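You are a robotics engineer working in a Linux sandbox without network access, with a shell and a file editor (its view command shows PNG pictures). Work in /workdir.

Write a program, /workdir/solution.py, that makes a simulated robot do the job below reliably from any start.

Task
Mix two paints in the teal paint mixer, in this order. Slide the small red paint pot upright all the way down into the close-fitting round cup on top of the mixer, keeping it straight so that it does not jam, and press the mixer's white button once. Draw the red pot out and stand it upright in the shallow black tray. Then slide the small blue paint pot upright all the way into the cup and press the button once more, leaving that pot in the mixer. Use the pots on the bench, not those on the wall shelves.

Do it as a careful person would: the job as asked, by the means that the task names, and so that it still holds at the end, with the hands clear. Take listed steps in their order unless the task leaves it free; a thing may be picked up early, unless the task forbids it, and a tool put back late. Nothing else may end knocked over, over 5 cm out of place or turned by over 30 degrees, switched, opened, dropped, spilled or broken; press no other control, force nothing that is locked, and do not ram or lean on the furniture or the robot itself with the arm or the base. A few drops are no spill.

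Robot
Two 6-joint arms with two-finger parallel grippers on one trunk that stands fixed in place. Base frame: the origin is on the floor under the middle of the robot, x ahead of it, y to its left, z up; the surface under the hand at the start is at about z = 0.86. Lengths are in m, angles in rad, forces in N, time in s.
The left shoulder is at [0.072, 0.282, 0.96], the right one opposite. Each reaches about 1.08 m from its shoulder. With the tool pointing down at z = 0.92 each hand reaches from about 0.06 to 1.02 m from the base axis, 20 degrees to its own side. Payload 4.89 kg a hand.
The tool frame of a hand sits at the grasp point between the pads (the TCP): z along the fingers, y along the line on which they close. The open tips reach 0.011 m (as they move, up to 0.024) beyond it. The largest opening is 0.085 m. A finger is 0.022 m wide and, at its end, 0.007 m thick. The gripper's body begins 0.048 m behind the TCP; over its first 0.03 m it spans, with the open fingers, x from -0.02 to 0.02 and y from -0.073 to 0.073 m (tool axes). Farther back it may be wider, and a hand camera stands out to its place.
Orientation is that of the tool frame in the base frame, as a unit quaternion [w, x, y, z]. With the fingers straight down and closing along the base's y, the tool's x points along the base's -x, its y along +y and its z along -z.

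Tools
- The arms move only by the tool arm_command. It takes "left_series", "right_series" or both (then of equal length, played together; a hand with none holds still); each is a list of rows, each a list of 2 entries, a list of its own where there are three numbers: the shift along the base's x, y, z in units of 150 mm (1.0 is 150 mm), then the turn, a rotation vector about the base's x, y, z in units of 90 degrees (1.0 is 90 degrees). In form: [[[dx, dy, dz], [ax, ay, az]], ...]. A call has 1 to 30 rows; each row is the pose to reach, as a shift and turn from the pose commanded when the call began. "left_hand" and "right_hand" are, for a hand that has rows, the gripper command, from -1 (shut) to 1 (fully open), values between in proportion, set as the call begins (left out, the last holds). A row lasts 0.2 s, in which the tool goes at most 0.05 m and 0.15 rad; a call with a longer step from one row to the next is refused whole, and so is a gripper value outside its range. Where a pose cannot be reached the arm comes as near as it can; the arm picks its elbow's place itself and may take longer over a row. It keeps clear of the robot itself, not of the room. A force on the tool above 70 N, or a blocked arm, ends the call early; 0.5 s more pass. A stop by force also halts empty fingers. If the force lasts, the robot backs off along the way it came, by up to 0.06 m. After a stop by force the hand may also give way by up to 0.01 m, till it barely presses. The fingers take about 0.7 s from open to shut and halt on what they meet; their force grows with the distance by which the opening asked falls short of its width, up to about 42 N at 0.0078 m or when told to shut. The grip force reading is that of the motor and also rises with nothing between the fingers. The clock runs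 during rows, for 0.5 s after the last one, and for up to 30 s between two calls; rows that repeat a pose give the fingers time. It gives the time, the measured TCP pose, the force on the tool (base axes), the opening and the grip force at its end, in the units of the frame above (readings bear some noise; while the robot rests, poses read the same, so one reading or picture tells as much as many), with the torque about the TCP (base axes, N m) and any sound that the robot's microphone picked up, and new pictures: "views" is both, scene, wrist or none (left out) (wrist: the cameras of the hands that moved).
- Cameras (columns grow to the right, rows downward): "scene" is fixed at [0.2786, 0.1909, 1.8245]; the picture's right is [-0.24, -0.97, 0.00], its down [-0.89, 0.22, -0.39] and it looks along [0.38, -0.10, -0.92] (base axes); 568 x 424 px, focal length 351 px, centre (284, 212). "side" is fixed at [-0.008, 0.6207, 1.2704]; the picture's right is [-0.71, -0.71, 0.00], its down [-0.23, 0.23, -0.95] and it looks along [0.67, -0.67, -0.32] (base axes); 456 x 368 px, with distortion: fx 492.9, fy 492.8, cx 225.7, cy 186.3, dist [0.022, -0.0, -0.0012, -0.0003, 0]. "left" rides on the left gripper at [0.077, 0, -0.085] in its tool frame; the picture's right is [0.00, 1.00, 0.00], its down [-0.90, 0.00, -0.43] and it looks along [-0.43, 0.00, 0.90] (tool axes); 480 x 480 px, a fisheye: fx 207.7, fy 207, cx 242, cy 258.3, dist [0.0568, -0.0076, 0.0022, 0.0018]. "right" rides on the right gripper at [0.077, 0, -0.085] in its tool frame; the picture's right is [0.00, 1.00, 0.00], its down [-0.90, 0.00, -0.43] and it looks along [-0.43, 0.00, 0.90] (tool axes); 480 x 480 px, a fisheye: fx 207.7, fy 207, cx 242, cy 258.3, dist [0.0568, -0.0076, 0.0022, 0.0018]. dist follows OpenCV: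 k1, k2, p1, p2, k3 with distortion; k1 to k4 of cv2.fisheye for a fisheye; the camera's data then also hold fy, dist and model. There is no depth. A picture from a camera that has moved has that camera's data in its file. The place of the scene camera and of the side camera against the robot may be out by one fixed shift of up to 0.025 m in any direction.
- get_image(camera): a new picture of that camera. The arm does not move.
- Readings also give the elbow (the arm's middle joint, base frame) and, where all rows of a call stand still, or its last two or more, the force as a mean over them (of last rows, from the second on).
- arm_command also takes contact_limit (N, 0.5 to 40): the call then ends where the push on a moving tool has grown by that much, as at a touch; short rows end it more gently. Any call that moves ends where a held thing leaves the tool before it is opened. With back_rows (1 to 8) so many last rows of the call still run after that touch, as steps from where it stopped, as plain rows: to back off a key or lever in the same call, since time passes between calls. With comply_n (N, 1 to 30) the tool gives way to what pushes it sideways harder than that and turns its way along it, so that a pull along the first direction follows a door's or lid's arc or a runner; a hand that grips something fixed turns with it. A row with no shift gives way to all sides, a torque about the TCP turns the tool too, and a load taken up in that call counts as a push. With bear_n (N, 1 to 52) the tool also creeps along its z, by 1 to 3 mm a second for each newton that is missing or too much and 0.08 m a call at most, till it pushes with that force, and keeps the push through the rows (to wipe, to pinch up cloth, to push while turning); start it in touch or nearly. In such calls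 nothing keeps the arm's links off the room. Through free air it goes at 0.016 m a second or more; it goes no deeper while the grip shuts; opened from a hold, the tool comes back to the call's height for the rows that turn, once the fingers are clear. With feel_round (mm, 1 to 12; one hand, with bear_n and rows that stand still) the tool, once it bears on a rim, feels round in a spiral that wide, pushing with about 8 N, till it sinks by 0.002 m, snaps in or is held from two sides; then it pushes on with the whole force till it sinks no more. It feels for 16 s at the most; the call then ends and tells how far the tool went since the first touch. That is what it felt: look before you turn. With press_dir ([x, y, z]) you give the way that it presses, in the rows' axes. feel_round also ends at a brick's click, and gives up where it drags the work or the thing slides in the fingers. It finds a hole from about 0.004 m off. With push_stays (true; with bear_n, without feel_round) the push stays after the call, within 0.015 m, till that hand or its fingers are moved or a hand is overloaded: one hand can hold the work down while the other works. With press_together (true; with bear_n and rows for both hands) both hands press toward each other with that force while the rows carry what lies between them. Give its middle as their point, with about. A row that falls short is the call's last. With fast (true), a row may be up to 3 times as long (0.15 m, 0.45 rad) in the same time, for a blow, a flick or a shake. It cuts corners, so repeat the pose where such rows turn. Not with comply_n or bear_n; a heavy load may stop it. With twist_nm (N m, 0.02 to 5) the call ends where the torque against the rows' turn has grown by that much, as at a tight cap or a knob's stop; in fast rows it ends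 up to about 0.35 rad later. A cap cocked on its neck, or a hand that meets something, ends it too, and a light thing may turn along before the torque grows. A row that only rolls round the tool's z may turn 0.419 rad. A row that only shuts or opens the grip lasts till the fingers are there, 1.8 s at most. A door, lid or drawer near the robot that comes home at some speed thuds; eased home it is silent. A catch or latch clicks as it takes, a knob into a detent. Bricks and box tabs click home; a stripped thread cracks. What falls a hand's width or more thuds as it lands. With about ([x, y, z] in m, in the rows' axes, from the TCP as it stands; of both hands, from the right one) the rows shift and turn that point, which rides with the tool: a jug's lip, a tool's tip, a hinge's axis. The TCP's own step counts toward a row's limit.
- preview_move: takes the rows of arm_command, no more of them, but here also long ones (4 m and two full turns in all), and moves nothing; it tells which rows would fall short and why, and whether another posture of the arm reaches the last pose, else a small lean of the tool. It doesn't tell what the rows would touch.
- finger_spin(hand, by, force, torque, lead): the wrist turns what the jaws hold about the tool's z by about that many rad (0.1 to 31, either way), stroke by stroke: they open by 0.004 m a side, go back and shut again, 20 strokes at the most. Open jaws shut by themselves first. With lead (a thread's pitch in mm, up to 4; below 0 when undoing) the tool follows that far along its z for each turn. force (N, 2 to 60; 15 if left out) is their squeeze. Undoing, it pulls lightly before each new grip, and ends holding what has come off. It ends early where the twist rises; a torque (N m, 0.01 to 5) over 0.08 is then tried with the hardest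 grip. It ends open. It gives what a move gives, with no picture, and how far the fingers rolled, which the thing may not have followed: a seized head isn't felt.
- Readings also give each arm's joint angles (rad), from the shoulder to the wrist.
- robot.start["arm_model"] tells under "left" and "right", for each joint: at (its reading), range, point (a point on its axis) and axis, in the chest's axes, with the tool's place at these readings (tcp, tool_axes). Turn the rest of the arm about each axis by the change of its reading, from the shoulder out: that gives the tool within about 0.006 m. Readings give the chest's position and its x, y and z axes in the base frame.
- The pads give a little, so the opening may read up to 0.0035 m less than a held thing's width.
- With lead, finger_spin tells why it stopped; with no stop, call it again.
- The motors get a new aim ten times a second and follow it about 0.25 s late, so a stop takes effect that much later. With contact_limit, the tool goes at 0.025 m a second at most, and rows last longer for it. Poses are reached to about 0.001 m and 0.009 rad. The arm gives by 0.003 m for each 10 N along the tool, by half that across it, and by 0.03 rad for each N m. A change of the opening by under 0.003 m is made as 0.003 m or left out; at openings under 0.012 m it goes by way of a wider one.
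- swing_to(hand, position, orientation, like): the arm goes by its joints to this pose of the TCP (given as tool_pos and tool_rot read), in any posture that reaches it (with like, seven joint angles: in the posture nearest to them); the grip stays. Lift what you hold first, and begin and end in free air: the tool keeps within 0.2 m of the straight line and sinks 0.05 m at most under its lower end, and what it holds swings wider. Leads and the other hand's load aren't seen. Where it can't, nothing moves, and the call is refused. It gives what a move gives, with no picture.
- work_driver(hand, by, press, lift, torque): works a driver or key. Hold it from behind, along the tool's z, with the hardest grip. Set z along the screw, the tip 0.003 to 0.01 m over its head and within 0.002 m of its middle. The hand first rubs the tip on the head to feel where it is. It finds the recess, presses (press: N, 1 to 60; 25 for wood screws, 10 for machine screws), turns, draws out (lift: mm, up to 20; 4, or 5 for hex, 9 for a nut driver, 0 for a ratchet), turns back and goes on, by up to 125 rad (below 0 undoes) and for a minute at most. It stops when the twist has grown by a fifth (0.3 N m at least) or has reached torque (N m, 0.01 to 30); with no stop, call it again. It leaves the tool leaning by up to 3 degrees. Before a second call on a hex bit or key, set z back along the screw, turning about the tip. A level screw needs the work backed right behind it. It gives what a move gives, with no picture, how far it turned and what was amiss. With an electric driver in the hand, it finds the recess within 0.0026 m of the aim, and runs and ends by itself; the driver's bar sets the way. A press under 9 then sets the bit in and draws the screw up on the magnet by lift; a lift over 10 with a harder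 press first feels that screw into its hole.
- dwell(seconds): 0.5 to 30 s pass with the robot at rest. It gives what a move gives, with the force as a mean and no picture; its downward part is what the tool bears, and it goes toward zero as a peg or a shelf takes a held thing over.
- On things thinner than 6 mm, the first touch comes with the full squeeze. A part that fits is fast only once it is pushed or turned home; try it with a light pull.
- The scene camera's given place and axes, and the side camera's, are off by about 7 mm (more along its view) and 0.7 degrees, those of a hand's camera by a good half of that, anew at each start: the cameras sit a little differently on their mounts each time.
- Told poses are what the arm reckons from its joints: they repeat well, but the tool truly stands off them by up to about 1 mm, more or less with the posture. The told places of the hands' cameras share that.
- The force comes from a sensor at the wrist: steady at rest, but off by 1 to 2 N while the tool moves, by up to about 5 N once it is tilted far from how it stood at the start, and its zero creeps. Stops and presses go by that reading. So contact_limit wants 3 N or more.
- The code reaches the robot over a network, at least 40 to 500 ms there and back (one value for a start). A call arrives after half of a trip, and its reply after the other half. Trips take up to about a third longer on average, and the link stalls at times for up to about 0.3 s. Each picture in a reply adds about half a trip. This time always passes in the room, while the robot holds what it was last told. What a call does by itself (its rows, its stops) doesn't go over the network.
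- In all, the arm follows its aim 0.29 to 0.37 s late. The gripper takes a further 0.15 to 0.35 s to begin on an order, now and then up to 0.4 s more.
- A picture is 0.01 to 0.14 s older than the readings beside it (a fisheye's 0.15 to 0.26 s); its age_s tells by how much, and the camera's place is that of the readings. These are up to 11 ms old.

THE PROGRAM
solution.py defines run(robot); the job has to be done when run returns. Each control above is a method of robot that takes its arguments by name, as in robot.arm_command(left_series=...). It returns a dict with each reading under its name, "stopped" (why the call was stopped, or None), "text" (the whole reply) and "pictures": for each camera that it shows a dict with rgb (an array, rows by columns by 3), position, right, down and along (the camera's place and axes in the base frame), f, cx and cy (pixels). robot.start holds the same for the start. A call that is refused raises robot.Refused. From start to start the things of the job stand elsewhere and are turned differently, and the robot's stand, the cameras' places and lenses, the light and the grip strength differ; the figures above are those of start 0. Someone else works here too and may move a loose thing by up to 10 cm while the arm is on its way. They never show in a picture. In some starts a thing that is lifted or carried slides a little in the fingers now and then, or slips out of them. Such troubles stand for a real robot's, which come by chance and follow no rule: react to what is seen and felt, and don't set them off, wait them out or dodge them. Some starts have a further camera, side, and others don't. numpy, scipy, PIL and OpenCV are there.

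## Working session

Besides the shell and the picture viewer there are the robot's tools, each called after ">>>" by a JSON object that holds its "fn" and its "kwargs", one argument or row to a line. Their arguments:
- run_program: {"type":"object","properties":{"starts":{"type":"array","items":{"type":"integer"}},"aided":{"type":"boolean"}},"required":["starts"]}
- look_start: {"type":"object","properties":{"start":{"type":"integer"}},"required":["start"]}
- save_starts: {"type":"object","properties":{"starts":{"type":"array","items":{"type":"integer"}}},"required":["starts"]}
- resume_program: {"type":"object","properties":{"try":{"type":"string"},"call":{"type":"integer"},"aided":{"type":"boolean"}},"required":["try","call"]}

Start 0 reads:
time_s: 0.0
left_tool_pos: [0.5598, 0.3281, 1.2028]
left_tool_rot: [0.0, 0.001, 1.0, 0.001]
left_contact_force: [0.0, 0.0, 0.0]
left_wrist_torque: [0.0, 0.0, 0.0]
left_finger_gap: 0.0851
left_grip_force: 0.0
left_joint angles: [-0.084, 0.007, 0.0, 1.412, 1.419, 1.573, -0.086]
left_elbow: [0.0631, 0.4132, 1.3851]
right_tool_pos: [0.4456, -0.1632, 1.235]
right_tool_rot: [0.001, 0.0, 1.0, 0.0]
right_contact_force: [0.0, 0.0, 0.0]
right_wrist_torque: [0.0, 0.0, 0.0]
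right_finger_gap: 0.0851
right_grip_force: 0.0
right_joint angles: [0.295, -0.087, 0.0, 1.417, 1.33, 1.571, 0.295]
right_elbow: [0.0221, -0.424, 1.383]
chest position: [0.0001, 0.0001, 0.9601]
chest axes: [[1.0, 0.0, 0.0], [0.0, 1.0, 0.0], [0.0, 0.0, 1.0]]
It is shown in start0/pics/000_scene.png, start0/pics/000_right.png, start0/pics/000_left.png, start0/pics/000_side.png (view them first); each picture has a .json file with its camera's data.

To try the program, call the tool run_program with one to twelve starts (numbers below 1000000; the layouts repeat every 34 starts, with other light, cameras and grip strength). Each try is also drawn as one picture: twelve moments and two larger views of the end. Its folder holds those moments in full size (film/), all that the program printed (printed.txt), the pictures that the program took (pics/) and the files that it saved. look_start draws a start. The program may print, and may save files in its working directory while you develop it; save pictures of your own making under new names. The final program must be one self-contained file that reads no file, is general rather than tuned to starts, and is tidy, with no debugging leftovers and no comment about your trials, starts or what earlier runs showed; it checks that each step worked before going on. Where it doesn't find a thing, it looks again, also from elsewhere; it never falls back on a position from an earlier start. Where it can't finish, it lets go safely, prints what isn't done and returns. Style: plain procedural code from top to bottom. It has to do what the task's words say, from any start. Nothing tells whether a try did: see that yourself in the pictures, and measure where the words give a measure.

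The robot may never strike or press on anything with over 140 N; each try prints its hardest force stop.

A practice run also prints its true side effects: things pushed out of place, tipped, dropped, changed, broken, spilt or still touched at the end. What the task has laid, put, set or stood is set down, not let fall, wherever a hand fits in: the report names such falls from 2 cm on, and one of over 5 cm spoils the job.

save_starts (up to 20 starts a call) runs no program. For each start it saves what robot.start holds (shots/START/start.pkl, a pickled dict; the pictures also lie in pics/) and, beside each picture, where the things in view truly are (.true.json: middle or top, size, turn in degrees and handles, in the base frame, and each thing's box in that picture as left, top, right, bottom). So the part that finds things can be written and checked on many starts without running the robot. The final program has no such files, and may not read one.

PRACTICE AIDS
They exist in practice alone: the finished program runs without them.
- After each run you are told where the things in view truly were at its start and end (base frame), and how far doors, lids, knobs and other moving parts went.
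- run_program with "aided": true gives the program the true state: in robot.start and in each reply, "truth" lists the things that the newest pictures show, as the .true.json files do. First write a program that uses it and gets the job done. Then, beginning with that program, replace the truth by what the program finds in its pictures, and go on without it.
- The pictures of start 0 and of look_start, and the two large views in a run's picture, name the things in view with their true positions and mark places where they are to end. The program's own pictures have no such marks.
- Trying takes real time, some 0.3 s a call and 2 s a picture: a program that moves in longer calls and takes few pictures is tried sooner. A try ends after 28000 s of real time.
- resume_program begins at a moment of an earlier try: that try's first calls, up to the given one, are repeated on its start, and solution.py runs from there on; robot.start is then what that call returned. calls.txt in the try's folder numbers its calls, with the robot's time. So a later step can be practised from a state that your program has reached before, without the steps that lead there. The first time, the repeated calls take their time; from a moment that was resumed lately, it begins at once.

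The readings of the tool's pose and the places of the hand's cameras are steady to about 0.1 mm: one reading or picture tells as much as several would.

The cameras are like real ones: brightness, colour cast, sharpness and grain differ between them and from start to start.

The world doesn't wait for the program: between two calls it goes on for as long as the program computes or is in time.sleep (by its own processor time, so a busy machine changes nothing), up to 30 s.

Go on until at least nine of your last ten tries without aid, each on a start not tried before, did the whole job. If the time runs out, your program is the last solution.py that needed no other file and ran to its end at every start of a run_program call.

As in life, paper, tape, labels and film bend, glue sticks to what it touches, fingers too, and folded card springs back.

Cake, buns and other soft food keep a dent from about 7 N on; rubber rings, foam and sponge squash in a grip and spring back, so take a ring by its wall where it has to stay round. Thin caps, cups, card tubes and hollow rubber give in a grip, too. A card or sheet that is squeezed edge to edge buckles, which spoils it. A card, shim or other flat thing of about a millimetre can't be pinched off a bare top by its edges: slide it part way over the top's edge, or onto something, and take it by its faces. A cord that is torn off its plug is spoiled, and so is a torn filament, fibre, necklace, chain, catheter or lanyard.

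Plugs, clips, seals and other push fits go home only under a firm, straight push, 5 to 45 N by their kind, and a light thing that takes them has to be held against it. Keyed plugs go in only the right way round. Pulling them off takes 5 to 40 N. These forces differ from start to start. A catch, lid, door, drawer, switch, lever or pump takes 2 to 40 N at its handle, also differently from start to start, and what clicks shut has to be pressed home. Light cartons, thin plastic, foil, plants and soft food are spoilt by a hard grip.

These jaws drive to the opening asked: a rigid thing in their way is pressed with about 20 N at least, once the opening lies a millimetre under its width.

```bash
cd /workdir; ls -laR . | head -50; cat start0/pics/*.json; python3 -c "import cv2, scipy, numpy; print(cv2.__version__, scipy.__version__, numpy.__version__)"; nproc; free -g
```

```text
.:
total 16
drwxr-xr-x  4 agent agent 4096 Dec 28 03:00 .
drwxr-xr-x 22 root  root  4096 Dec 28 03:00 ..
drwxr-xr-x  2 agent agent 4096 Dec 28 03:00 pics
drwxr-xr-x  3 agent agent 4096 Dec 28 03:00 start0

./pics:
total 8
drwxr-xr-x 2 agent agent 4096 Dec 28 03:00 .
drwxr-xr-x 4 agent agent 4096 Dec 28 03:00 ..

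./start0:
total 12
drwxr-xr-x 3 agent agent 4096 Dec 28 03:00 .
drwxr-xr-x 4 agent agent 4096 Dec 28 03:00 ..
drwxr-xr-x 2 agent agent 4096 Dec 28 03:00 pics

./start0/pics:
total 1280
drwxr-xr-x 2 agent agent   4096 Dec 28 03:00 .
drwxr-xr-x 3 agent agent   4096 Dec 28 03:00 ..
-rw-r--r-- 1 agent agent    271 Jan  1  1970 000_left.json
-rw-r--r-- 1 agent agent 293287 Jan  1  1970 000_left.png
-rw-r--r-- 1 agent agent    272 Jan  1  1970 000_right.json
-rw-r--r-- 1 agent agent 350026 Jan  1  1970 000_right.png
-rw-r--r-- 1 agent agent    197 Jan  1  1970 000_scene.json
-rw-r--r-- 1 agent agent 372392 Jan  1  1970 000_scene.png
-rw-r--r-- 1 agent agent    274 Jan  1  1970 000_side.json
-rw-r--r-- 1 agent agent 264733 Jan  1  1970 000_side.png
{"position": [0.4821, 0.3276, 1.2875], "right": [0.0017, 1.0, 0.0013], "down": [0.9024, -0.0021, 0.4309], "along": [0.4309, 0.0004, -0.9024], "f": 207.7, "cx": 242.0, "cy": 258.3, "fy": 207.0, "dist": [0.0568, -0.0076, 0.0022, 0.0018], "model": "fisheye", "age_s": 0.165}{"position": [0.3703, -0.1626, 1.3198], "right": [0.0005, 1.0, 0.0003], "down": [0.9023, -0.0006, 0.4312], "along": [0.4312, 0.0001, -0.9023], "f": 207.7, "cx": 242.0, "cy": 258.3, "fy": 207.0, "dist": [0.0568, -0.0076, 0.0022, 0.0018], "model": "fisheye", "age_s": 0.236}{"position": [0.2786, 0.1909, 1.8245], "right": [-0.2425, -0.9701, 0.0], "down": [-0.8921, 0.223, -0.393], "along": [0.3813, -0.0953, -0.9195], "f": 351.4, "cx": 284.0, "cy": 212.0, "age_s": 0.083}{"position": [-0.008, 0.6207, 1.2704], "right": [-0.709, -0.7052, 0.0], "down": [-0.2254, 0.2266, -0.9475], "along": [0.6682, -0.6718, -0.3196], "f": 492.9, "cx": 225.7, "cy": 186.3, "fy": 492.8, "dist": [0.022, -0.0, -0.0012, -0.0003, 0], "model": "radial", "age_s": 0.052}4.12.0 1.16.1 2.3.5
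2
               total        used        free      shared  buff/cache   available
Mem:               3           0           3           0           0           3
Swap:              0           0           0
```

View /workdir/start0/pics/000_scene.png

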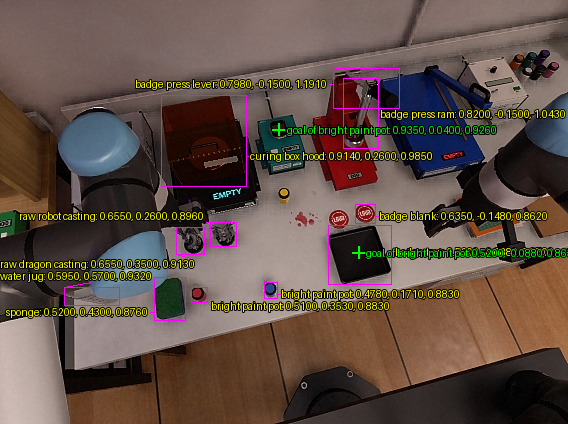

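View /workdir/start0/pics/000_right.png

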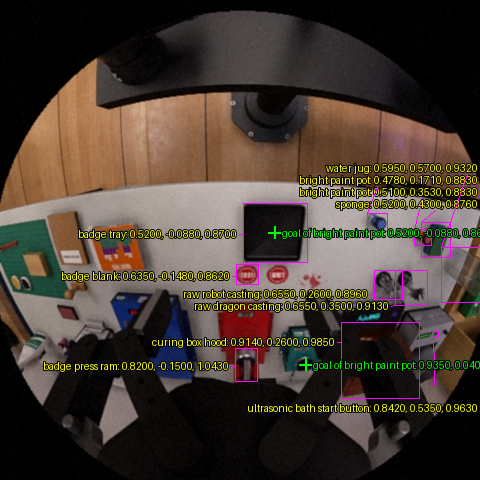

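View /workdir/start0/pics/000_left.png

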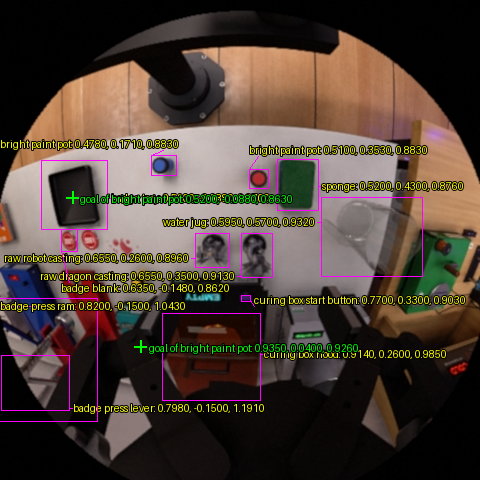

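View /workdir/start0/pics/000_side.png

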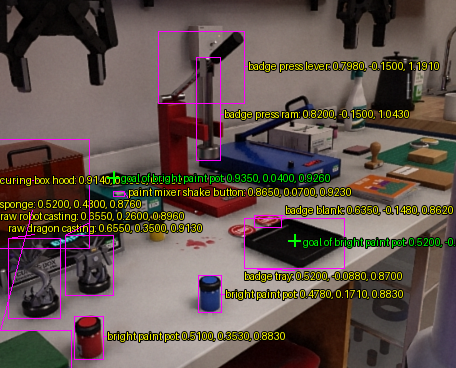

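>>> {"fn": "save_starts", "kwargs": {
  "starts": [0,1,2,3,4,5,6,7,8,9,10,11,12,13,14,15,16,17,18,19]
}}

```text
shots/0: start.pkl, pics/000_scene.true.json, pics/000_right.true.json, pics/000_left.true.json, pics/000_side.true.json
shots/1: start.pkl, pics/000_scene.true.json, pics/000_right.true.json, pics/000_left.true.json, pics/000_side.true.json
shots/2: start.pkl, pics/000_scene.true.json, pics/000_right.true.json, pics/000_left.true.json, pics/000_side.true.json
shots/3: start.pkl, pics/000_scene.true.json, pics/000_right.true.json, pics/000_left.true.json, pics/000_side.true.json
shots/4: start.pkl, pics/000_scene.true.json, pics/000_right.true.json, pics/000_left.true.json, pics/000_side.true.json
shots/5: start.pkl, pics/000_scene.true.json, pics/000_right.true.json, pics/000_left.true.json, pics/000_side.true.json
shots/6: start.pkl, pics/000_scene.true.json, pics/000_right.true.json, pics/000_left.true.json, pics/000_side.true.json
shots/7: start.pkl, pics/000_scene.true.json, pics/000_right.true.json, pics/000_left.true.json, pics/000_side.true.json
shots/8: start.pkl, pics/000_scene.true.json, pics/000_right.true.json, pics/000_left.true.json, pics/000_side.true.json
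shots/9: start.pkl, pics/000_scene.true.json, pics/000_right.true.json, pics/000_left.true.json, pics/000_side.true.json
shots/10: start.pkl, pics/000_scene.true.json, pics/000_right.true.json, pics/000_left.true.json, pics/000_side.true.json
shots/11: start.pkl, pics/000_scene.true.json, pics/000_right.true.json, pics/000_left.true.json, pics/000_side.true.json
shots/12: start.pkl, pics/000_scene.true.json, pics/000_right.true.json, pics/000_left.true.json, pics/000_side.true.json
shots/13: start.pkl, pics/000_scene.true.json, pics/000_right.true.json, pics/000_left.true.json, pics/000_side.true.json
shots/14: start.pkl, pics/000_scene.true.json, pics/000_right.true.json, pics/000_left.true.json, pics/000_side.true.json
shots/15: start.pkl, pics/000_scene.true.json, pics/000_right.true.json, pics/000_left.true.json, pics/000_side.true.json
shots/16: start.pkl, pics/000_scene.true.json, pics/000_right.true.json, pics/000_left.true.json, pics/000_side.true.json
shots/17: start.pkl, pics/000_scene.true.json, pics/000_right.true.json, pics/000_left.true.json, pics/000_side.true.json
shots/18: start.pkl, pics/000_scene.true.json, pics/000_right.true.json, pics/000_left.true.json, pics/000_side.true.json
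shots/19: start.pkl, pics/000_scene.true.json, pics/000_right.true.json, pics/000_left.true.json, pics/000_side.true.json
```

>>> {"fn": "save_starts", "kwargs": {
  "starts": [20,21,22,23,24,25,26,27,28,29,30,31,32,33]
}}

```text
shots/20: start.pkl, pics/000_scene.true.json, pics/000_right.true.json, pics/000_left.true.json, pics/000_side.true.json
shots/21: start.pkl, pics/000_scene.true.json, pics/000_right.true.json, pics/000_left.true.json, pics/000_side.true.json
shots/22: start.pkl, pics/000_scene.true.json, pics/000_right.true.json, pics/000_left.true.json, pics/000_side.true.json
shots/23: start.pkl, pics/000_scene.true.json, pics/000_right.true.json, pics/000_left.true.json, pics/000_side.true.json
shots/24: start.pkl, pics/000_scene.true.json, pics/000_right.true.json, pics/000_left.true.json, pics/000_side.true.json
shots/25: start.pkl, pics/000_scene.true.json, pics/000_right.true.json, pics/000_left.true.json, pics/000_side.true.json
shots/26: start.pkl, pics/000_scene.true.json, pics/000_right.true.json, pics/000_left.true.json, pics/000_side.true.json
shots/27: start.pkl, pics/000_scene.true.json, pics/000_right.true.json, pics/000_left.true.json, pics/000_side.true.json
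shots/28: start.pkl, pics/000_scene.true.json, pics/000_right.true.json, pics/000_left.true.json, pics/000_side.true.json
shots/29: start.pkl, pics/000_scene.true.json, pics/000_right.true.json, pics/000_left.true.json, pics/000_side.true.json
shots/30: start.pkl, pics/000_scene.true.json, pics/000_right.true.json, pics/000_left.true.json, pics/000_side.true.json
shots/31: start.pkl, pics/000_scene.true.json, pics/000_right.true.json, pics/000_left.true.json, pics/000_side.true.json
shots/32: start.pkl, pics/000_scene.true.json, pics/000_right.true.json, pics/000_left.true.json, pics/000_side.true.json
shots/33: start.pkl, pics/000_scene.true.json, pics/000_right.true.json, pics/000_left.true.json, pics/000_side.true.json
```

```bash
cd /workdir; ls shots/0 shots/0/pics; cat shots/0/pics/000_scene.true.json; echo; cat shots/0/pics/000_side.true.json; python3 -c "
import pickle
d=pickle.load(open('shots/0/start.pkl','rb'))
for k,v in d.items():
    if k=='pictures':
        for c,p in v.items(): print(c,{a:(b if a!='rgb' else b.shape) for a,b in p.items()})
    else: print(k,repr(v))
"
```

```text
shots/0:
pics
start.pkl

shots/0/pics:
000_left.json
000_left.png
000_left.true.json
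000_right.json
000_right.png
000_right.true.json
000_scene.json
000_scene.png
000_scene.true.json
000_side.json
000_side.png
000_side.true.json
{"time_s": 0.0, "things": [{"name": "bright paint pot", "centre": [0.51, 0.353, 0.883], "size": [0.033, 0.033, 0.046], "yaw": 131.0, "tilt": 0, "foot_top_z": [0.86, 0.906], "box": [191, 287, 207, 302]}, {"name": "paint mixer cup", "top": [0.935, 0.04, 0.926], "size": [0.037, 0.037], "yaw": -90.0}, {"name": "paint mixer shake button", "centre": [0.865, 0.07, 0.923], "handles": [[0.865, 0.07, 0.926]], "moves": "slides", "axis": [0.0, 0.0, -1.0], "now": -0.0, "shut_open": [0.0, 0.002]}, {"name": "badge tray inside", "top": [0.52, -0.088, 0.863], "size": [0.132, 0.132], "yaw": 0.0}, {"name": "bright paint pot", "centre": [0.478, 0.171, 0.883], "size": [0.033, 0.033, 0.046], "yaw": 13.0, "tilt": 0, "foot_top_z": [0.86, 0.906], "box": [264, 282, 277, 298]}, {"name": "raw dragon casting", "centre": [0.655, 0.35, 0.913], "size": [0.059, 0.052, 0.106], "yaw": -90.0, "tilt": 0, "foot_top_z": [0.86, 0.966], "box": [176, 227, 204, 254]}, {"name": "raw robot casting", "centre": [0.655, 0.26, 0.896], "size": [0.063, 0.052, 0.073], "yaw": -90.0, "tilt": 0, "foot_top_z": [0.86, 0.933], "box": [210, 222, 236, 246]}, {"name": "sponge", "centre": [0.52, 0.43, 0.876], "corners": [[0.565, 0.46, 0.863], [0.475, 0.46, 0.863], [0.475, 0.4, 0.863], [0.565, 0.4, 0.889]], "top_z": 0.892, "box": [154, 277, 185, 320]}, {"name": "badge press lever", "centre": [0.798, -0.15, 1.191], "handles": [[0.76, -0.15, 1.215]], "moves": "turns", "axis": [0.0, -1.0, 0.0], "pivot": [0.947, -0.15, 1.095], "now": -0.0, "shut_open": [0.0, 35.0], "box": [333, 68, 399, 108]}, {"name": "curing box start button", "centre": [0.77, 0.33, 0.903], "handles": [[0.77, 0.33, 0.906]], "moves":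 "slides", "axis": [0.0, 0.0, -1.0], "now": -0.0, "shut_open": [0.0, 0.002]}, {"name": "water jug", "centre": [0.595, 0.57, 0.932], "size": [0.173, 0.12, 0.145], "yaw": -90.0, "tilt": 0, "foot_top_z": [0.86, 1.005], "handles": [[0.595, 0.49, 0.94]], "box": [64, 287, 119, 305]}, {"name": "badge tray", "centre": [0.52, -0.088, 0.87], "size": [0.14, 0.14, 0.02], "yaw": 0.0, "tilt": 0, "foot_top_z": [0.86, 0.88], "box": [328, 225, 391, 284]}, {"name": "badge blank", "centre": [0.635, -0.148, 0.862], "size": [0.058, 0.058, 0.005], "yaw": -90.0, "tilt": 0, "foot_top_z": [0.86, 0.865], "box": [355, 204, 375, 223]}, {"name": "badge press ram", "centre": [0.82, -0.15, 1.043], "moves": "slides", "axis": [0.0, 0.0, -1.0], "now": -0.0, "shut_open": [0.0, 0.087], "box": [343, 78, 378, 148]}, {"name": "curing box hood", "centre": [0.914, 0.26, 0.985], "handles": [[0.837, 0.26, 1.057]], "moves": "turns", "axis": [0.0, 1.0, 0.0], "pivot": [1.007, 0.26, 0.904], "now": -0.0, "shut_open": [0.0, 85.0], "box": [161, 95, 246, 186]}, {"name": "ultrasonic bath start button", "centre": [0.842, 0.535, 0.963], "handles": [[0.842, 0.535, 0.966]], "moves": "slides", "axis": [0.0, 0.0, -1.0], "now": -0.0, "shut_open": [0.0, 0.002]}]}
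{"time_s": 0.0, "things": [{"name": "bright paint pot", "centre": [0.51, 0.353, 0.883], "size": [0.033, 0.033, 0.046], "yaw": 131.0, "tilt": 0, "foot_top_z": [0.86, 0.906], "box": [74, 316, 103, 359]}, {"name": "paint mixer cup", "top": [0.935, 0.04, 0.926], "size": [0.037, 0.037], "yaw": -90.0}, {"name": "paint mixer shake button", "centre": [0.865, 0.07, 0.923], "handles": [[0.865, 0.07, 0.926]], "moves": "slides", "axis": [0.0, 0.0, -1.0], "now": -0.0, "shut_open": [0.0, 0.002], "box": [113, 191, 124, 196]}, {"name": "badge tray inside", "top": [0.52, -0.088, 0.863], "size": [0.132, 0.132], "yaw": 0.0}, {"name": "bright paint pot", "centre": [0.478, 0.171, 0.883], "size": [0.033, 0.033, 0.046], "yaw": 13.0, "tilt": 0, "foot_top_z": [0.86, 0.906], "box": [198, 275, 221, 312]}, {"name": "raw dragon casting", "centre": [0.655, 0.35, 0.913], "size": [0.059, 0.052, 0.106], "yaw": -90.0, "tilt": 0, "foot_top_z": [0.86, 0.966], "box": [8, 238, 60, 318]}, {"name": "raw robot casting", "centre": [0.655, 0.26, 0.896], "size": [0.063, 0.052, 0.073], "yaw": -90.0, "tilt": 0, "foot_top_z": [0.86, 0.933], "box": [65, 235, 113, 295]}, {"name": "sponge", "centre": [0.52, 0.43, 0.876], "corners": [[0.565, 0.46, 0.863], [0.475, 0.46, 0.863], [0.475, 0.4, 0.863], [0.565, 0.4, 0.889]], "top_z": 0.892, "box": [-7, 330, 71, 376]}, {"name": "badge press lever", "centre": [0.798, -0.15, 1.191], "handles": [[0.76, -0.15, 1.215]], "moves": "turns", "axis": [0.0, -1.0, 0.0], "pivot": [0.947, -0.15, 1.095], "now": -0.0, "shut_open": [0.0, 35.0], "box": [158, 31, 244, 103]}, {"name": "curing box start button", "centre": [0.77, 0.33, 0.903], "handles": [[0.77, 0.33, 0.906]], "moves": "slides", "axis": [0.0, 0.0, -1.0], "now": -0.0, "shut_open": [0.0, 0.002]}, {"name": "water jug", "centre": [0.595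, 0.57, 0.932], "size": [0.173, 0.12, 0.145], "yaw": -90.0, "tilt": 0, "foot_top_z": [0.86, 1.005], "handles": [[0.595, 0.49, 0.94]]}, {"name": "badge tray", "centre": [0.52, -0.088, 0.87], "size": [0.14, 0.14, 0.02], "yaw": 0.0, "tilt": 0, "foot_top_z": [0.86, 0.88], "box": [244, 218, 344, 268]}, {"name": "badge blank", "centre": [0.635, -0.148, 0.862], "size": [0.058, 0.058, 0.005], "yaw": -90.0, "tilt": 0, "foot_top_z": [0.86, 0.865], "box": [254, 215, 281, 227]}, {"name": "badge press ram", "centre": [0.82, -0.15, 1.043], "moves": "slides", "axis": [0.0, 0.0, -1.0], "now": -0.0, "shut_open": [0.0, 0.087], "box": [196, 57, 220, 160]}, {"name": "curing box hood", "centre": [0.914, 0.26, 0.985], "handles": [[0.837, 0.26, 1.057]], "moves": "turns", "axis": [0.0, 1.0, 0.0], "pivot": [1.007, 0.26, 0.904], "now": -0.0, "shut_open": [0.0, 85.0], "box": [-6, 139, 89, 248]}, {"name": "ultrasonic bath start button", "centre": [0.842, 0.535, 0.963], "handles": [[0.842, 0.535, 0.966]], "moves": "slides", "axis": [0.0, 0.0, -1.0], "now": -0.0, "shut_open": [0.0, 0.002]}]}stopped None
text 'time_s: 0.0\nleft_tool_pos: [0.5598, 0.3281, 1.2028]\nleft_tool_rot: [0.0, 0.001, 1.0, 0.001]\nleft_contact_force: [0.0, 0.0, 0.0]\nleft_wrist_torque: [0.0, 0.0, 0.0]\nleft_finger_gap: 0.0851\nleft_grip_force: 0.0\nleft_joint angles: [-0.084, 0.007, 0.0, 1.412, 1.419, 1.573, -0.086]\nleft_elbow: [0.0631, 0.4132, 1.3851]\nright_tool_pos: [0.4456, -0.1632, 1.235]\nright_tool_rot: [0.001, 0.0, 1.0, 0.0]\nright_contact_force: [0.0, 0.0, 0.0]\nright_wrist_torque: [0.0, 0.0, 0.0]\nright_finger_gap: 0.0851\nright_grip_force: 0.0\nright_joint angles: [0.295, -0.087, 0.0, 1.417, 1.33, 1.571, 0.295]\nright_elbow: [0.0221, -0.424, 1.383]\nchest position: [0.0001, 0.0001, 0.9601]\nchest axes: [[1.0, 0.0, 0.0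], [0.0, 1.0, 0.0], [0.0, 0.0, 1.0]]'
time_s 0.0
left_tool_pos [0.5598, 0.3281, 1.2028]
left_tool_rot [0.0, 0.001, 1.0, 0.001]
left_contact_force [0.0, 0.0, 0.0]
left_wrist_torque [0.0, 0.0, 0.0]
left_finger_gap 0.0851
left_grip_force 0.0
left_joint angles [-0.084, 0.007, 0.0, 1.412, 1.419, 1.573, -0.086]
left_elbow [0.0631, 0.4132, 1.3851]
right_tool_pos [0.4456, -0.1632, 1.235]
right_tool_rot [0.001, 0.0, 1.0, 0.0]
right_contact_force [0.0, 0.0, 0.0]
right_wrist_torque [0.0, 0.0, 0.0]
right_finger_gap 0.0851
right_grip_force 0.0
right_joint angles [0.295, -0.087, 0.0, 1.417, 1.33, 1.571, 0.295]
right_elbow [0.0221, -0.424, 1.383]
chest position [0.0001, 0.0001, 0.9601]
chest axes [[1.0, 0.0, 0.0], [0.0, 1.0, 0.0], [0.0, 0.0, 1.0]]
scene {'position': array([0.2786, 0.1909, 1.8245]), 'right': array([-0.2425, -0.9701,  0.    ]), 'down': array([-0.8921,  0.223 , -0.393 ]), 'along': array([ 0.3813, -0.0953, -0.9195]), 'f': 351.4, 'cx': 284.0, 'cy': 212.0, 'age_s': 0.083, 'rgb': (424, 568, 3)}
right {'position': array([ 0.3703, -0.1626,  1.3198]), 'right': array([5.e-04, 1.e+00, 3.e-04]), 'down': array([ 9.023e-01, -6.000e-04,  4.312e-01]), 'along': array([ 4.312e-01,  1.000e-04, -9.023e-01]), 'f': 207.7, 'cx': 242.0, 'cy': 258.3, 'fy': 207.0, 'dist': array([ 0.0568, -0.0076,  0.0022,  0.0018]), 'model': 'fisheye', 'age_s': 0.236, 'rgb': (480, 480, 3)}
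left {'position': array([0.4821, 0.3276, 1.2875]), 'right': array([0.0017, 1.    , 0.0013]), 'down': array([ 0.9024, -0.0021,  0.4309]), 'along': array([ 4.309e-01,  4.000e-04, -9.024e-01]), 'f': 207.7, 'cx': 242.0, 'cy': 258.3, 'fy': 207.0, 'dist': array([ 0.0568, -0.0076,  0.0022,  0.0018]), 'model': 'fisheye', 'age_s': 0.165, 'rgb': (480, 480, 3)}
side {'position': array([-0.008 ,  0.6207,  1.2704]), 'right': array([-0.709 , -0.7052,  0.    ]), 'down': array([-0.2254,  0.2266, -0.9475]), 'along': array([ 0.6682, -0.6718, -0.3196]), 'f': 492.9, 'cx': 225.7, 'cy': 186.3, 'fy': 492.8, 'dist': array([ 0.022 , -0.    , -0.0012, -0.0003,  0.    ]), 'model': 'radial', 'age_s': 0.052, 'rgb': (368, 456, 3)}
arm_model {'left': {'at': [-0.0843, 0.00646, 0.0, 1.41127, 1.41843, 1.57167, -0.0857], 'range': [[-2.96706, 2.96706], [-1.65806, 1.95477], [0.0, 0.0], [0.03491, 2.86234], [-1.15192, 4.76475], [-2.96706, 2.96706], [-3.05433, 3.05433]], 'point': [[0.06, 0.42, 0.0], [0.0716, 0.2825, 0.0], [0.0716, 0.2825, 0.0], [0.0633, 0.4133, 0.425], [0.4493, 0.4459, 0.4848], [0.46, 0.3193, 0.4848], [0.5597, 0.3279, 0.3849]], 'axis': [[0.0, 0.0, -1.0], [-0.0842, 0.9964, 0.0], [0.0, 0.0, 0.0], [-0.0842, 0.9964, 0.0], [0.0842, -0.9964, 0.0], [0.9964, 0.0842, 0.0008], [-0.0007, -0.001, 1.0]], 'slides': [False, False, False, False, False, False, False], 'tcp': [0.5598, 0.328, 0.2428], 'tool_axes': [[-1.0, 0.0013, -0.0007], [0.0013, 1.0, 0.001], [0.0007, 0.001, -1.0]]}, 'right': {'at': [0.29479, -0.08779, 0.0, 1.41721, 1.33012, 1.57115, 0.29496], 'range': [[-2.96706, 2.96706], [-1.65806, 1.95477], [0.0, 0.0], [0.03491, 2.86234], [-1.15192, 4.76475], [-2.96706, 2.96706], [-3.05433, 3.05433]], 'point': [[0.06, -0.42, 0.0], [0.0199, -0.288, 0.0], [0.0199, -0.288, 0.0], [0.0223, -0.4241, 0.4234], [0.3865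, -0.3135, 0.5171], [0.3496, -0.192, 0.5171], [0.4453, -0.163, 0.4172]], 'axis': [[0.0, 0.0, 1.0], [-0.2906, 0.9568, 0.0], [0.0, 0.0, 0.0], [-0.2906, 0.9568, 0.0], [0.2906, -0.9568, 0.0], [-0.9568, -0.2906, -0.0008], [0.0009, -0.0002, -1.0]], 'slides': [False, False, False, False, False, False, False], 'tcp': [0.4455, -0.163, 0.2751], 'tool_axes': [[-1.0, 0.0001, -0.0009], [0.0001, 1.0, -0.0002], [0.0009, -0.0002, -1.0]]}}
```

```bash
cd /workdir; cat > summ.py <<'E'
import pickle, json, glob, numpy as np
for s in range(34):
    d=pickle.load(open(f'shots/{s}/start.pkl','rb'))
    th={}
    for f in glob.glob(f'shots/{s}/pics/*.true.json'):
        for t in json.load(open(f))['things']:
            key=(t['name'],tuple(t.get('centre',t.get('top'))))
            th[key]=t
    out=[]
    for k,t in sorted(th.items()):
        if 'paint' in k[0] or 'tray' in k[0]:
            out.append(f"{k[0].replace('paint ','').replace('bright ','').replace('mixer ','')}{k[1]} y{t.get('yaw','')} {t.get('size','') if s<3 else ''}")
    print(s, list(d['pictures']), 'L',d['left_tool_pos'],'R',d['right_tool_pos'],'chest',d['chest position'], 'sc',d['pictures']['scene']['position'], d['pictures']['scene']['rgb'].shape)
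    print('    ',' | '.join(out))
E
python3 summ.py
```

```text
0 ['scene', 'right', 'left', 'side'] L [0.5598, 0.3281, 1.2028] R [0.4456, -0.1632, 1.235] chest [0.0001, 0.0001, 0.9601] sc [0.2786 0.1909 1.8245] (424, 568, 3)
     badge tray(0.52, -0.088, 0.87) y0.0 [0.14, 0.14, 0.02] | badge tray inside(0.52, -0.088, 0.863) y0.0 [0.132, 0.132] | pot(0.478, 0.171, 0.883) y13.0 [0.033, 0.033, 0.046] | pot(0.51, 0.353, 0.883) y131.0 [0.033, 0.033, 0.046] | cup(0.935, 0.04, 0.926) y-90.0 [0.037, 0.037] | shake button(0.865, 0.07, 0.923) y 
1 ['scene', 'right', 'left', 'side'] L [0.4836, 0.2838, 1.2157] R [0.4569, -0.1277, 1.207] chest [-0.0001, -0.0001, 0.9601] sc [0.7039 0.0921 1.8828] (424, 568, 3)
     badge tray(0.489, -0.18, 0.87) y0.0 [0.14, 0.14, 0.02] | badge tray inside(0.489, -0.18, 0.863) y0.0 [0.132, 0.132] | pot(0.516, 0.209, 0.883) y116.0 [0.033, 0.033, 0.046] | pot(0.612, 0.081, 0.883) y152.0 [0.033, 0.033, 0.046] | pot(0.704, -0.02, 0.883) y0.0 [0.033, 0.033, 0.046] | cup(0.935, -0.01, 0.926) y-90.0 [0.037, 0.037] | shake button(0.865, 0.02, 0.923) y 
2 ['scene', 'right', 'left', 'side'] L [0.511, 0.2294, 1.2063] R [0.5, -0.2542, 1.2392] chest [0.0, -0.0, 0.9599] sc [0.7492 0.0073 1.8724] (424, 568, 3)
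     badge tray(0.52, -0.125, 0.87) y0.0 [0.14, 0.14, 0.02] | badge tray inside(0.52, -0.125, 0.863) y0.0 [0.132, 0.132] | pot(0.484, 0.08, 0.883) y63.0 [0.033, 0.033, 0.046] | pot(0.703, -0.048, 0.883) y115.0 [0.033, 0.033, 0.046] | pot(0.735, 0.035, 0.883) y0.0 [0.033, 0.033, 0.046] | cup(0.935, -0.01, 0.926) y-90.0 [0.037, 0.037] | shake button(0.865, 0.02, 0.923) y 
3 ['scene', 'right', 'left', 'side'] L [0.5166, 0.2174, 1.213] R [0.4581, -0.1259, 1.1869] chest [-0.0001, 0.0001, 0.9601] sc [0.8737 0.0544 1.8395] (424, 568, 3)
     badge tray(0.47, -0.13, 0.87) y0.0  | badge tray inside(0.47, -0.13, 0.863) y0.0  | pot(0.482, 0.151, 0.883) y150.0  | pot(0.584, 0.095, 0.883) y98.0  | pot(0.685, 0.03, 0.883) y0.0  | cup(0.935, 0.04, 0.926) y-90.0  | shake button(0.865, 0.07, 0.923) y 
4 ['scene', 'right', 'left', 'side'] L [0.4547, 0.1352, 1.2343] R [0.4295, -0.2005, 1.2452] chest [0.0, -0.0001, 0.9599] sc [0.6235 0.1101 1.8911] (424, 568, 3)
     badge tray(0.582, -0.23, 0.87) y0.0  | badge tray inside(0.582, -0.23, 0.863) y0.0  | pot(0.43, 0.045, 0.883) y68.0  | pot(0.729, -0.015, 0.883) y75.0  | cup(0.935, -0.06, 0.926) y-90.0  | shake button(0.865, -0.03, 0.923) y 
5 ['scene', 'right', 'left', 'side'] L [0.4355, 0.1865, 1.2546] R [0.4414, -0.1739, 1.2229] chest [-0.0001, -0.0002, 0.9601] sc [ 0.8844 -0.075   1.8733] (424, 568, 3)
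     badge tray(0.52, -0.192, 0.87) y0.0  | badge tray inside(0.52, -0.192, 0.863) y0.0  | pot(0.445, 0.156, 0.883) y-27.0  | pot(0.67, -0.05, 0.883) y-91.0  | cup(0.935, -0.06, 0.926) y-90.0  | shake button(0.865, -0.03, 0.923) y 
6 ['scene', 'right', 'left', 'side'] L [0.5274, 0.1878, 1.1779] R [0.4976, -0.2578, 1.2252] chest [0.0001, -0.0, 0.96] sc [0.571  0.0629 1.8773] (424, 568, 3)
     badge tray(0.571, -0.13, 0.87) y0.0  | badge tray inside(0.571, -0.13, 0.863) y0.0  | pot(0.516, 0.064, 0.883) y70.0  | pot(0.685, -0.049, 0.883) y-120.0  | pot(0.786, 0.03, 0.883) y0.0  | cup(0.935, 0.04, 0.926) y-90.0  | shake button(0.865, 0.07, 0.923) y 
7 ['scene', 'right', 'left', 'side'] L [0.3706, 0.1151, 1.2473] R [0.4271, -0.2063, 1.2453] chest [0.0, -0.0001, 0.96] sc [0.3415 0.067  1.8489] (424, 568, 3)
     badge tray(0.52, -0.273, 0.87) y0.0  | badge tray inside(0.52, -0.273, 0.863) y0.0  | pot(0.478, -0.008, 0.883) y165.0  | pot(0.548, 0.006, 0.883) y-111.0  | cup(0.935, -0.01, 0.926) y-90.0  | shake button(0.865, 0.02, 0.923) y 
8 ['scene', 'right', 'left', 'side'] L [0.4869, 0.2783, 1.2044] R [0.4223, -0.2153, 1.2668] chest [-0.0, 0.0, 0.96] sc [ 9.2500e-01 -5.0000e-04  1.8509e+00] (424, 568, 3)
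     badge tray(0.523, -0.13, 0.87) y0.0  | badge tray inside(0.523, -0.13, 0.863) y0.0  | pot(0.586, 0.092, 0.883) y65.0  | pot(0.736, -0.033, 0.883) y158.0  | cup(0.985, 0.04, 0.926) y-90.0  | shake button(0.915, 0.07, 0.923) y 
9 ['scene', 'right', 'left', 'side'] L [0.4443, 0.165, 1.2376] R [0.504, -0.2461, 1.2103] chest [-0.0001, 0.0001, 0.9602] sc [ 0.723  -0.0912  1.9007] (424, 568, 3)
     badge tray(0.57, -0.21, 0.87) y0.0  | badge tray inside(0.57, -0.21, 0.863) y0.0  | pot(0.482, 0.092, 0.883) y10.0  | pot(0.62, 0.236, 0.883) y39.0  | cup(0.985, -0.01, 0.926) y-90.0  | shake button(0.915, 0.02, 0.923) y 
10 ['scene', 'right', 'left', 'side'] L [0.5135, 0.225, 1.2241] R [0.5165, -0.219, 1.1898] chest [0.0, 0.0002, 0.9601] sc [0.7372 0.0567 1.8909] (424, 568, 3)
     badge tray(0.47, -0.141, 0.87) y0.0  | badge tray inside(0.47, -0.141, 0.863) y0.0  | pot(0.395, 0.177, 0.883) y81.0  | pot(0.501, 0.05, 0.883) y132.0  | cup(0.885, -0.06, 0.926) y-90.0  | shake button(0.815, -0.03, 0.923) y 
11 ['scene', 'right', 'left', 'side'] L [0.5334, 0.173, 1.184] R [0.362, -0.1396, 1.28] chest [-0.0, -0.0001, 0.9602] sc [0.5201 0.1555 1.8624] (424, 568, 3)
     badge tray inside(0.52, -0.255, 0.863) y0.0  | pot(0.478, -0.082, 0.883) y102.0  | pot(0.719, 0.09, 0.883) y172.0  | cup(0.935, -0.01, 0.926) y-90.0  | shake button(0.865, 0.02, 0.923) y 
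12 ['scene', 'right', 'left', 'side'] L [0.514, 0.2244, 1.2078] R [0.5014, -0.2504, 1.2328] chest [0.0, 0.0, 0.9599] sc [0.7296 0.0246 1.8891] (424, 568, 3)
     badge tray(0.52, -0.149, 0.87) y0.0  | badge tray inside(0.52, -0.149, 0.863) y0.0  | pot(0.449, 0.094, 0.883) y-23.0  | pot(0.468, 0.162, 0.883) y-147.0  | pot(0.735, 0.011, 0.883) y0.0  | cup(0.935, -0.06, 0.926) y-90.0  | shake button(0.865, -0.03, 0.923) y 
13 ['scene', 'right', 'left', 'side'] L [0.435, 0.1885, 1.2445] R [0.3636, -0.1356, 1.2777] chest [0.0001, 0.0002, 0.9599] sc [0.652  0.0157 1.9385] (424, 568, 3)
     badge tray inside(0.52, -0.268, 0.863) y0.0  | pot(0.499, 0.202, 0.883) y-126.0  | pot(0.563, 0.038, 0.883) y-89.0  | cup(0.935, -0.06, 0.926) y-90.0  | shake button(0.865, -0.03, 0.923) y 
14 ['scene', 'right', 'left', 'side'] L [0.3754, 0.0998, 1.2648] R [0.4969, -0.2588, 1.2211] chest [0.0, 0.0001, 0.9601] sc [0.9866 0.0866 2.1862] (424, 568, 3)
     badge tray(0.622, -0.23, 0.87) y0.0  | badge tray inside(0.622, -0.23, 0.863) y0.0  | pot(0.591, 0.112, 0.883) y-124.0  | pot(0.593, 0.024, 0.883) y124.0  | cup(0.985, -0.06, 0.926) y-90.0  | shake button(0.915, -0.03, 0.923) y 
15 ['scene', 'right', 'left', 'side'] L [0.4545, 0.1351, 1.2117] R [0.4227, -0.2142, 1.2653] chest [0.0002, 0.0001, 0.96] sc [ 0.7388 -0.2823  1.7938] (424, 568, 3)
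     badge tray(0.515, -0.18, 0.87) y0.0  | badge tray inside(0.515, -0.18, 0.863) y0.0  | pot(0.548, -0.029, 0.883) y-177.0  | pot(0.659, 0.107, 0.883) y-113.0  | cup(0.885, -0.01, 0.926) y-90.0  | shake button(0.815, 0.02, 0.923) y 
16 ['scene', 'right', 'left', 'side'] L [0.4368, 0.1861, 1.2279] R [0.4607, -0.1126, 1.2091] chest [0.0002, 0.0001, 0.9602] sc [0.7525 0.0118 1.9206] (424, 568, 3)
     badge tray(0.52, -0.086, 0.87) y0.0  | badge tray inside(0.52, -0.086, 0.863) y0.0  | pot(0.433, 0.352, 0.883) y88.0  | pot(0.64, 0.053, 0.883) y-22.0  | cup(0.935, -0.01, 0.926) y-90.0  | shake button(0.865, 0.02, 0.923) y 
17 ['scene', 'right', 'left', 'side'] L [0.3646, 0.1327, 1.282] R [0.4292, -0.202, 1.2458] chest [0.0001, 0.0001, 0.96] sc [0.5024 0.1078 1.8971] (424, 568, 3)
     badge tray(0.47, -0.218, 0.87) y0.0  | badge tray inside(0.47, -0.218, 0.863) y0.0  | pot(0.386, -0.062, 0.883) y179.0  | pot(0.396, 0.006, 0.883) y-133.0  | cup(0.885, -0.01, 0.926) y-90.0  | shake button(0.815, 0.02, 0.923) y 
18 ['scene', 'right', 'left', 'side'] L [0.5127, 0.2263, 1.2056] R [0.4298, -0.2005, 1.2458] chest [-0.0, 0.0, 0.96] sc [0.8828 0.0446 1.7977] (424, 568, 3)
     badge tray(0.516, -0.18, 0.87) y0.0  | badge tray inside(0.516, -0.18, 0.863) y0.0  | pot(0.554, -0.019, 0.883) y101.0  | pot(0.659, -0.036, 0.883) y-40.0  | cup(0.885, -0.01, 0.926) y-90.0  | shake button(0.815, 0.02, 0.923) y 
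19 ['scene', 'right', 'left', 'side'] L [0.53, 0.1824, 1.1974] R [0.4391, -0.1788, 1.2452] chest [0.0002, 0.0001, 0.9599] sc [0.4599 0.0593 1.9022] (424, 568, 3)
     badge tray(0.47, -0.153, 0.87) y0.0  | badge tray inside(0.47, -0.153, 0.863) y0.0  | pot(0.39, 0.096, 0.883) y-89.0  | pot(0.532, 0.034, 0.883) y-91.0  | pot(0.685, 0.007, 0.883) y0.0  | cup(0.885, -0.06, 0.926) y-90.0  | shake button(0.815, -0.03, 0.923) y 
20 ['scene', 'right', 'left', 'side'] L [0.5663, 0.243, 1.1894] R [0.5062, -0.2412, 1.2018] chest [-0.0, 0.0, 0.9601] sc [ 0.2785 -0.0523  1.8095] (424, 568, 3)
     badge tray(0.524, -0.18, 0.87) y0.0  | badge tray inside(0.524, -0.18, 0.863) y0.0  | pot(0.508, 0.176, 0.883) y90.0  | pot(0.548, -0.006, 0.883) y-44.0  | cup(0.885, -0.01, 0.926) y-90.0  | shake button(0.815, 0.02, 0.923) y 
21 ['scene', 'right', 'left', 'side'] L [0.5084, 0.236, 1.2118] R [0.5125, -0.2279, 1.1968] chest [0.0, 0.0, 0.96] sc [ 0.6278 -0.0816  1.9021] (424, 568, 3)
     badge tray(0.47, -0.066, 0.87) y0.0  | badge tray inside(0.47, -0.066, 0.863) y0.0  | pot(0.384, 0.061, 0.883) y101.0  | pot(0.483, 0.11, 0.883) y-39.0  | pot(0.685, 0.094, 0.883) y0.0  | cup(0.885, 0.04, 0.926) y-90.0  | shake button(0.815, 0.07, 0.923) y 
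22 ['scene', 'right', 'left', 'side'] L [0.4569, 0.1284, 1.1998] R [0.4895, -0.2738, 1.2486] chest [-0.0, 0.0, 0.96] sc [ 0.7646 -0.1427  1.8795] (424, 568, 3)
     badge tray(0.52, -0.221, 0.87) y0.0  | badge tray inside(0.52, -0.221, 0.863) y0.0  | pot(0.507, 0.091, 0.883) y21.0  | pot(0.689, -0.15, 0.883) y32.0  | cup(0.935, -0.01, 0.926) y-90.0  | shake button(0.865, 0.02, 0.923) y 
23 ['scene', 'right', 'left', 'side'] L [0.3713, 0.113, 1.2652] R [0.5127, -0.2265, 1.1844] chest [-0.0001, 0.0001, 0.96] sc [ 0.9234 -0.119   1.8273] (424, 568, 3)
     badge tray(0.47, -0.273, 0.87) y0.0  | badge tray inside(0.47, -0.273, 0.863) y0.0  | pot(0.597, -0.088, 0.883) y-139.0  | pot(0.657, 0.04, 0.883) y-11.0  | pot(0.685, -0.113, 0.883) y0.0  | cup(0.885, -0.06, 0.926) y-90.0  | shake button(0.815, -0.03, 0.923) y 
24 ['scene', 'right', 'left', 'side'] L [0.3792, 0.0845, 1.2477] R [0.3459, -0.1756, 1.2842] chest [-0.0001, -0.0002, 0.96] sc [ 0.8446 -0.0578  1.8376] (424, 568, 3)
     badge tray inside(0.549, -0.23, 0.863) y0.0  | pot(0.526, -0.089, 0.883) y5.0  | pot(0.572, -0.022, 0.883) y-64.0  | cup(0.935, -0.06, 0.926) y-90.0  | shake button(0.865, -0.03, 0.923) y 
25 ['scene', 'right', 'left', 'side'] L [0.4091, 0.2399, 1.284] R [0.4529, -0.1414, 1.2054] chest [-0.0001, 0.0001, 0.9599] sc [ 0.693  -0.0456  1.8681] (424, 568, 3)
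     badge tray(0.57, -0.078, 0.87) y0.0  | badge tray inside(0.57, -0.078, 0.863) y0.0  | pot(0.57, 0.047, 0.883) y-91.0  | pot(0.577, 0.195, 0.883) y129.0  | cup(0.985, -0.01, 0.926) y-90.0  | shake button(0.915, 0.02, 0.923) y 
26 ['scene', 'right', 'left', 'side'] L [0.4811, 0.2871, 1.18] R [0.364, -0.1338, 1.2857] chest [0.0, 0.0, 0.9601] sc [0.8641 0.158  1.8034] (424, 568, 3)
     badge tray(0.47, -0.104, 0.87) y0.0  | badge tray inside(0.47, -0.104, 0.863) y0.0  | pot(0.484, 0.082, 0.883) y177.0  | pot(0.499, 0.213, 0.883) y1.0  | pot(0.685, 0.056, 0.883) y0.0  | cup(0.885, -0.01, 0.926) y-90.0  | shake button(0.815, 0.02, 0.923) y 
27 ['scene', 'right', 'left', 'side'] L [0.5363, 0.1628, 1.1764] R [0.5172, -0.3017, 1.2045] chest [0.0001, 0.0001, 0.96] sc [0.772  0.0255 1.8469] (424, 568, 3)
     badge tray(0.52, -0.16, 0.87) y0.0  | badge tray inside(0.52, -0.16, 0.863) y0.0  | pot(0.527, 0.028, 0.883) y81.0  | pot(0.612, -0.04, 0.883) y69.0  | pot(0.735, 0.0, 0.883) y0.0  | cup(0.935, -0.06, 0.926) y-90.0  | shake button(0.865, -0.03, 0.923) y 
28 ['scene', 'right', 'left', 'side'] L [0.4369, 0.1837, 1.2535] R [0.526, -0.1937, 1.1985] chest [-0.0001, 0.0001, 0.9599] sc [0.2988 0.0797 1.8736] (424, 568, 3)
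     badge tray(0.567, -0.13, 0.87) y0.0  | badge tray inside(0.567, -0.13, 0.863) y0.0  | pot(0.422, 0.117, 0.883) y-156.0  | pot(0.456, 0.038, 0.883) y145.0  | cup(0.935, 0.04, 0.926) y-90.0  | shake button(0.865, 0.07, 0.923) y 
29 ['scene', 'right', 'left', 'side'] L [0.4132, 0.2327, 1.2619] R [0.3736, -0.1055, 1.281] chest [-0.0001, 0.0, 0.9599] sc [0.8171 0.2484 1.8659] (424, 568, 3)
     badge tray inside(0.57, -0.164, 0.863) y0.0  | pot(0.633, 0.304, 0.883) y-51.0  | pot(0.713, 0.124, 0.883) y-122.0  | cup(0.985, 0.04, 0.926) y-90.0  | shake button(0.915, 0.07, 0.923) y 
30 ['scene', 'right', 'left', 'side'] L [0.5801, 0.2657, 1.1814] R [0.3621, -0.1389, 1.2854] chest [0.0001, -0.0001, 0.9602] sc [0.8543 0.1273 1.8466] (424, 568, 3)
     badge tray inside(0.52, -0.193, 0.863) y0.0  | pot(0.507, 0.195, 0.883) y127.0  | pot(0.573, 0.011, 0.883) y-179.0  | pot(0.735, -0.033, 0.883) y0.0  | cup(0.935, 0.04, 0.926) y-90.0  | shake button(0.865, 0.07, 0.923) y 
31 ['scene', 'right', 'left', 'side'] L [0.4337, 0.1936, 1.2333] R [0.5191, -0.2115, 1.2096] chest [0.0001, 0.0001, 0.9601] sc [ 0.6592 -0.0559  1.91  ] (424, 568, 3)
     badge tray(0.554, -0.13, 0.87) y0.0  | badge tray inside(0.554, -0.13, 0.863) y0.0  | pot(0.433, -0.08, 0.883) y52.0  | pot(0.447, 0.043, 0.883) y162.0  | cup(0.935, 0.04, 0.926) y-90.0  | shake button(0.865, 0.07, 0.923) y 
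32 ['scene', 'right', 'left', 'side'] L [0.5067, 0.2393, 1.1917] R [0.4577, -0.1264, 1.1967] chest [-0.0, 0.0, 0.96] sc [ 0.8272 -0.2424  1.8148] (424, 568, 3)
     badge tray(0.52, -0.196, 0.87) y0.0  | badge tray inside(0.52, -0.196, 0.863) y0.0  | pot(0.512, 0.01, 0.883) y-157.0  | pot(0.544, 0.13, 0.883) y-90.0  | pot(0.735, -0.036, 0.883) y0.0  | cup(0.935, 0.04, 0.926) y-90.0  | shake button(0.865, 0.07, 0.923) y 
33 ['scene', 'right', 'left', 'side'] L [0.4451, 0.1655, 1.2122] R [0.5031, -0.2473, 1.1862] chest [-0.0001, 0.0, 0.9599] sc [ 0.8516 -0.0582  1.8268] (424, 568, 3)
     badge tray(0.438, -0.18, 0.87) y0.0  | badge tray inside(0.438, -0.18, 0.863) y0.0  | pot(0.443, -0.041, 0.883) y-11.0  | pot(0.505, 0.005, 0.883) y-20.0  | pot(0.653, -0.02, 0.883) y0.0  | cup(0.885, -0.01, 0.926) y-90.0  | shake button(0.815, 0.02, 0.923) y 
```

```bash
cd /workdir; mkdir -p v; cat > mont.py <<'E'
import pickle, sys, numpy as np, cv2
cam=sys.argv[1]; ss=[int(x) for x in sys.argv[3:]]; cols=int(sys.argv[2])
ims=[]
for s in ss:
    d=pickle.load(open(f'shots/{s}/start.pkl','rb'))
    im=d['pictures'][cam]['rgb'][:,:,::-1].copy()
    im=cv2.resize(im,(640,480)) if cam in('scene','side') else im
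    cv2.putText(im,str(s),(5,25),0,0.9,(0,255,255),2)
    ims.append(im)
while len(ims)%cols: ims.append(ims[0]*0)
cv2.imwrite('v/m.png',np.vstack([np.hstack(ims[i:i+cols]) for i in range(0,len(ims),cols)]))
E
python3 mont.py scene 3 0 1 2 3 4 5 6 7 8
```

```text
(no output)
```

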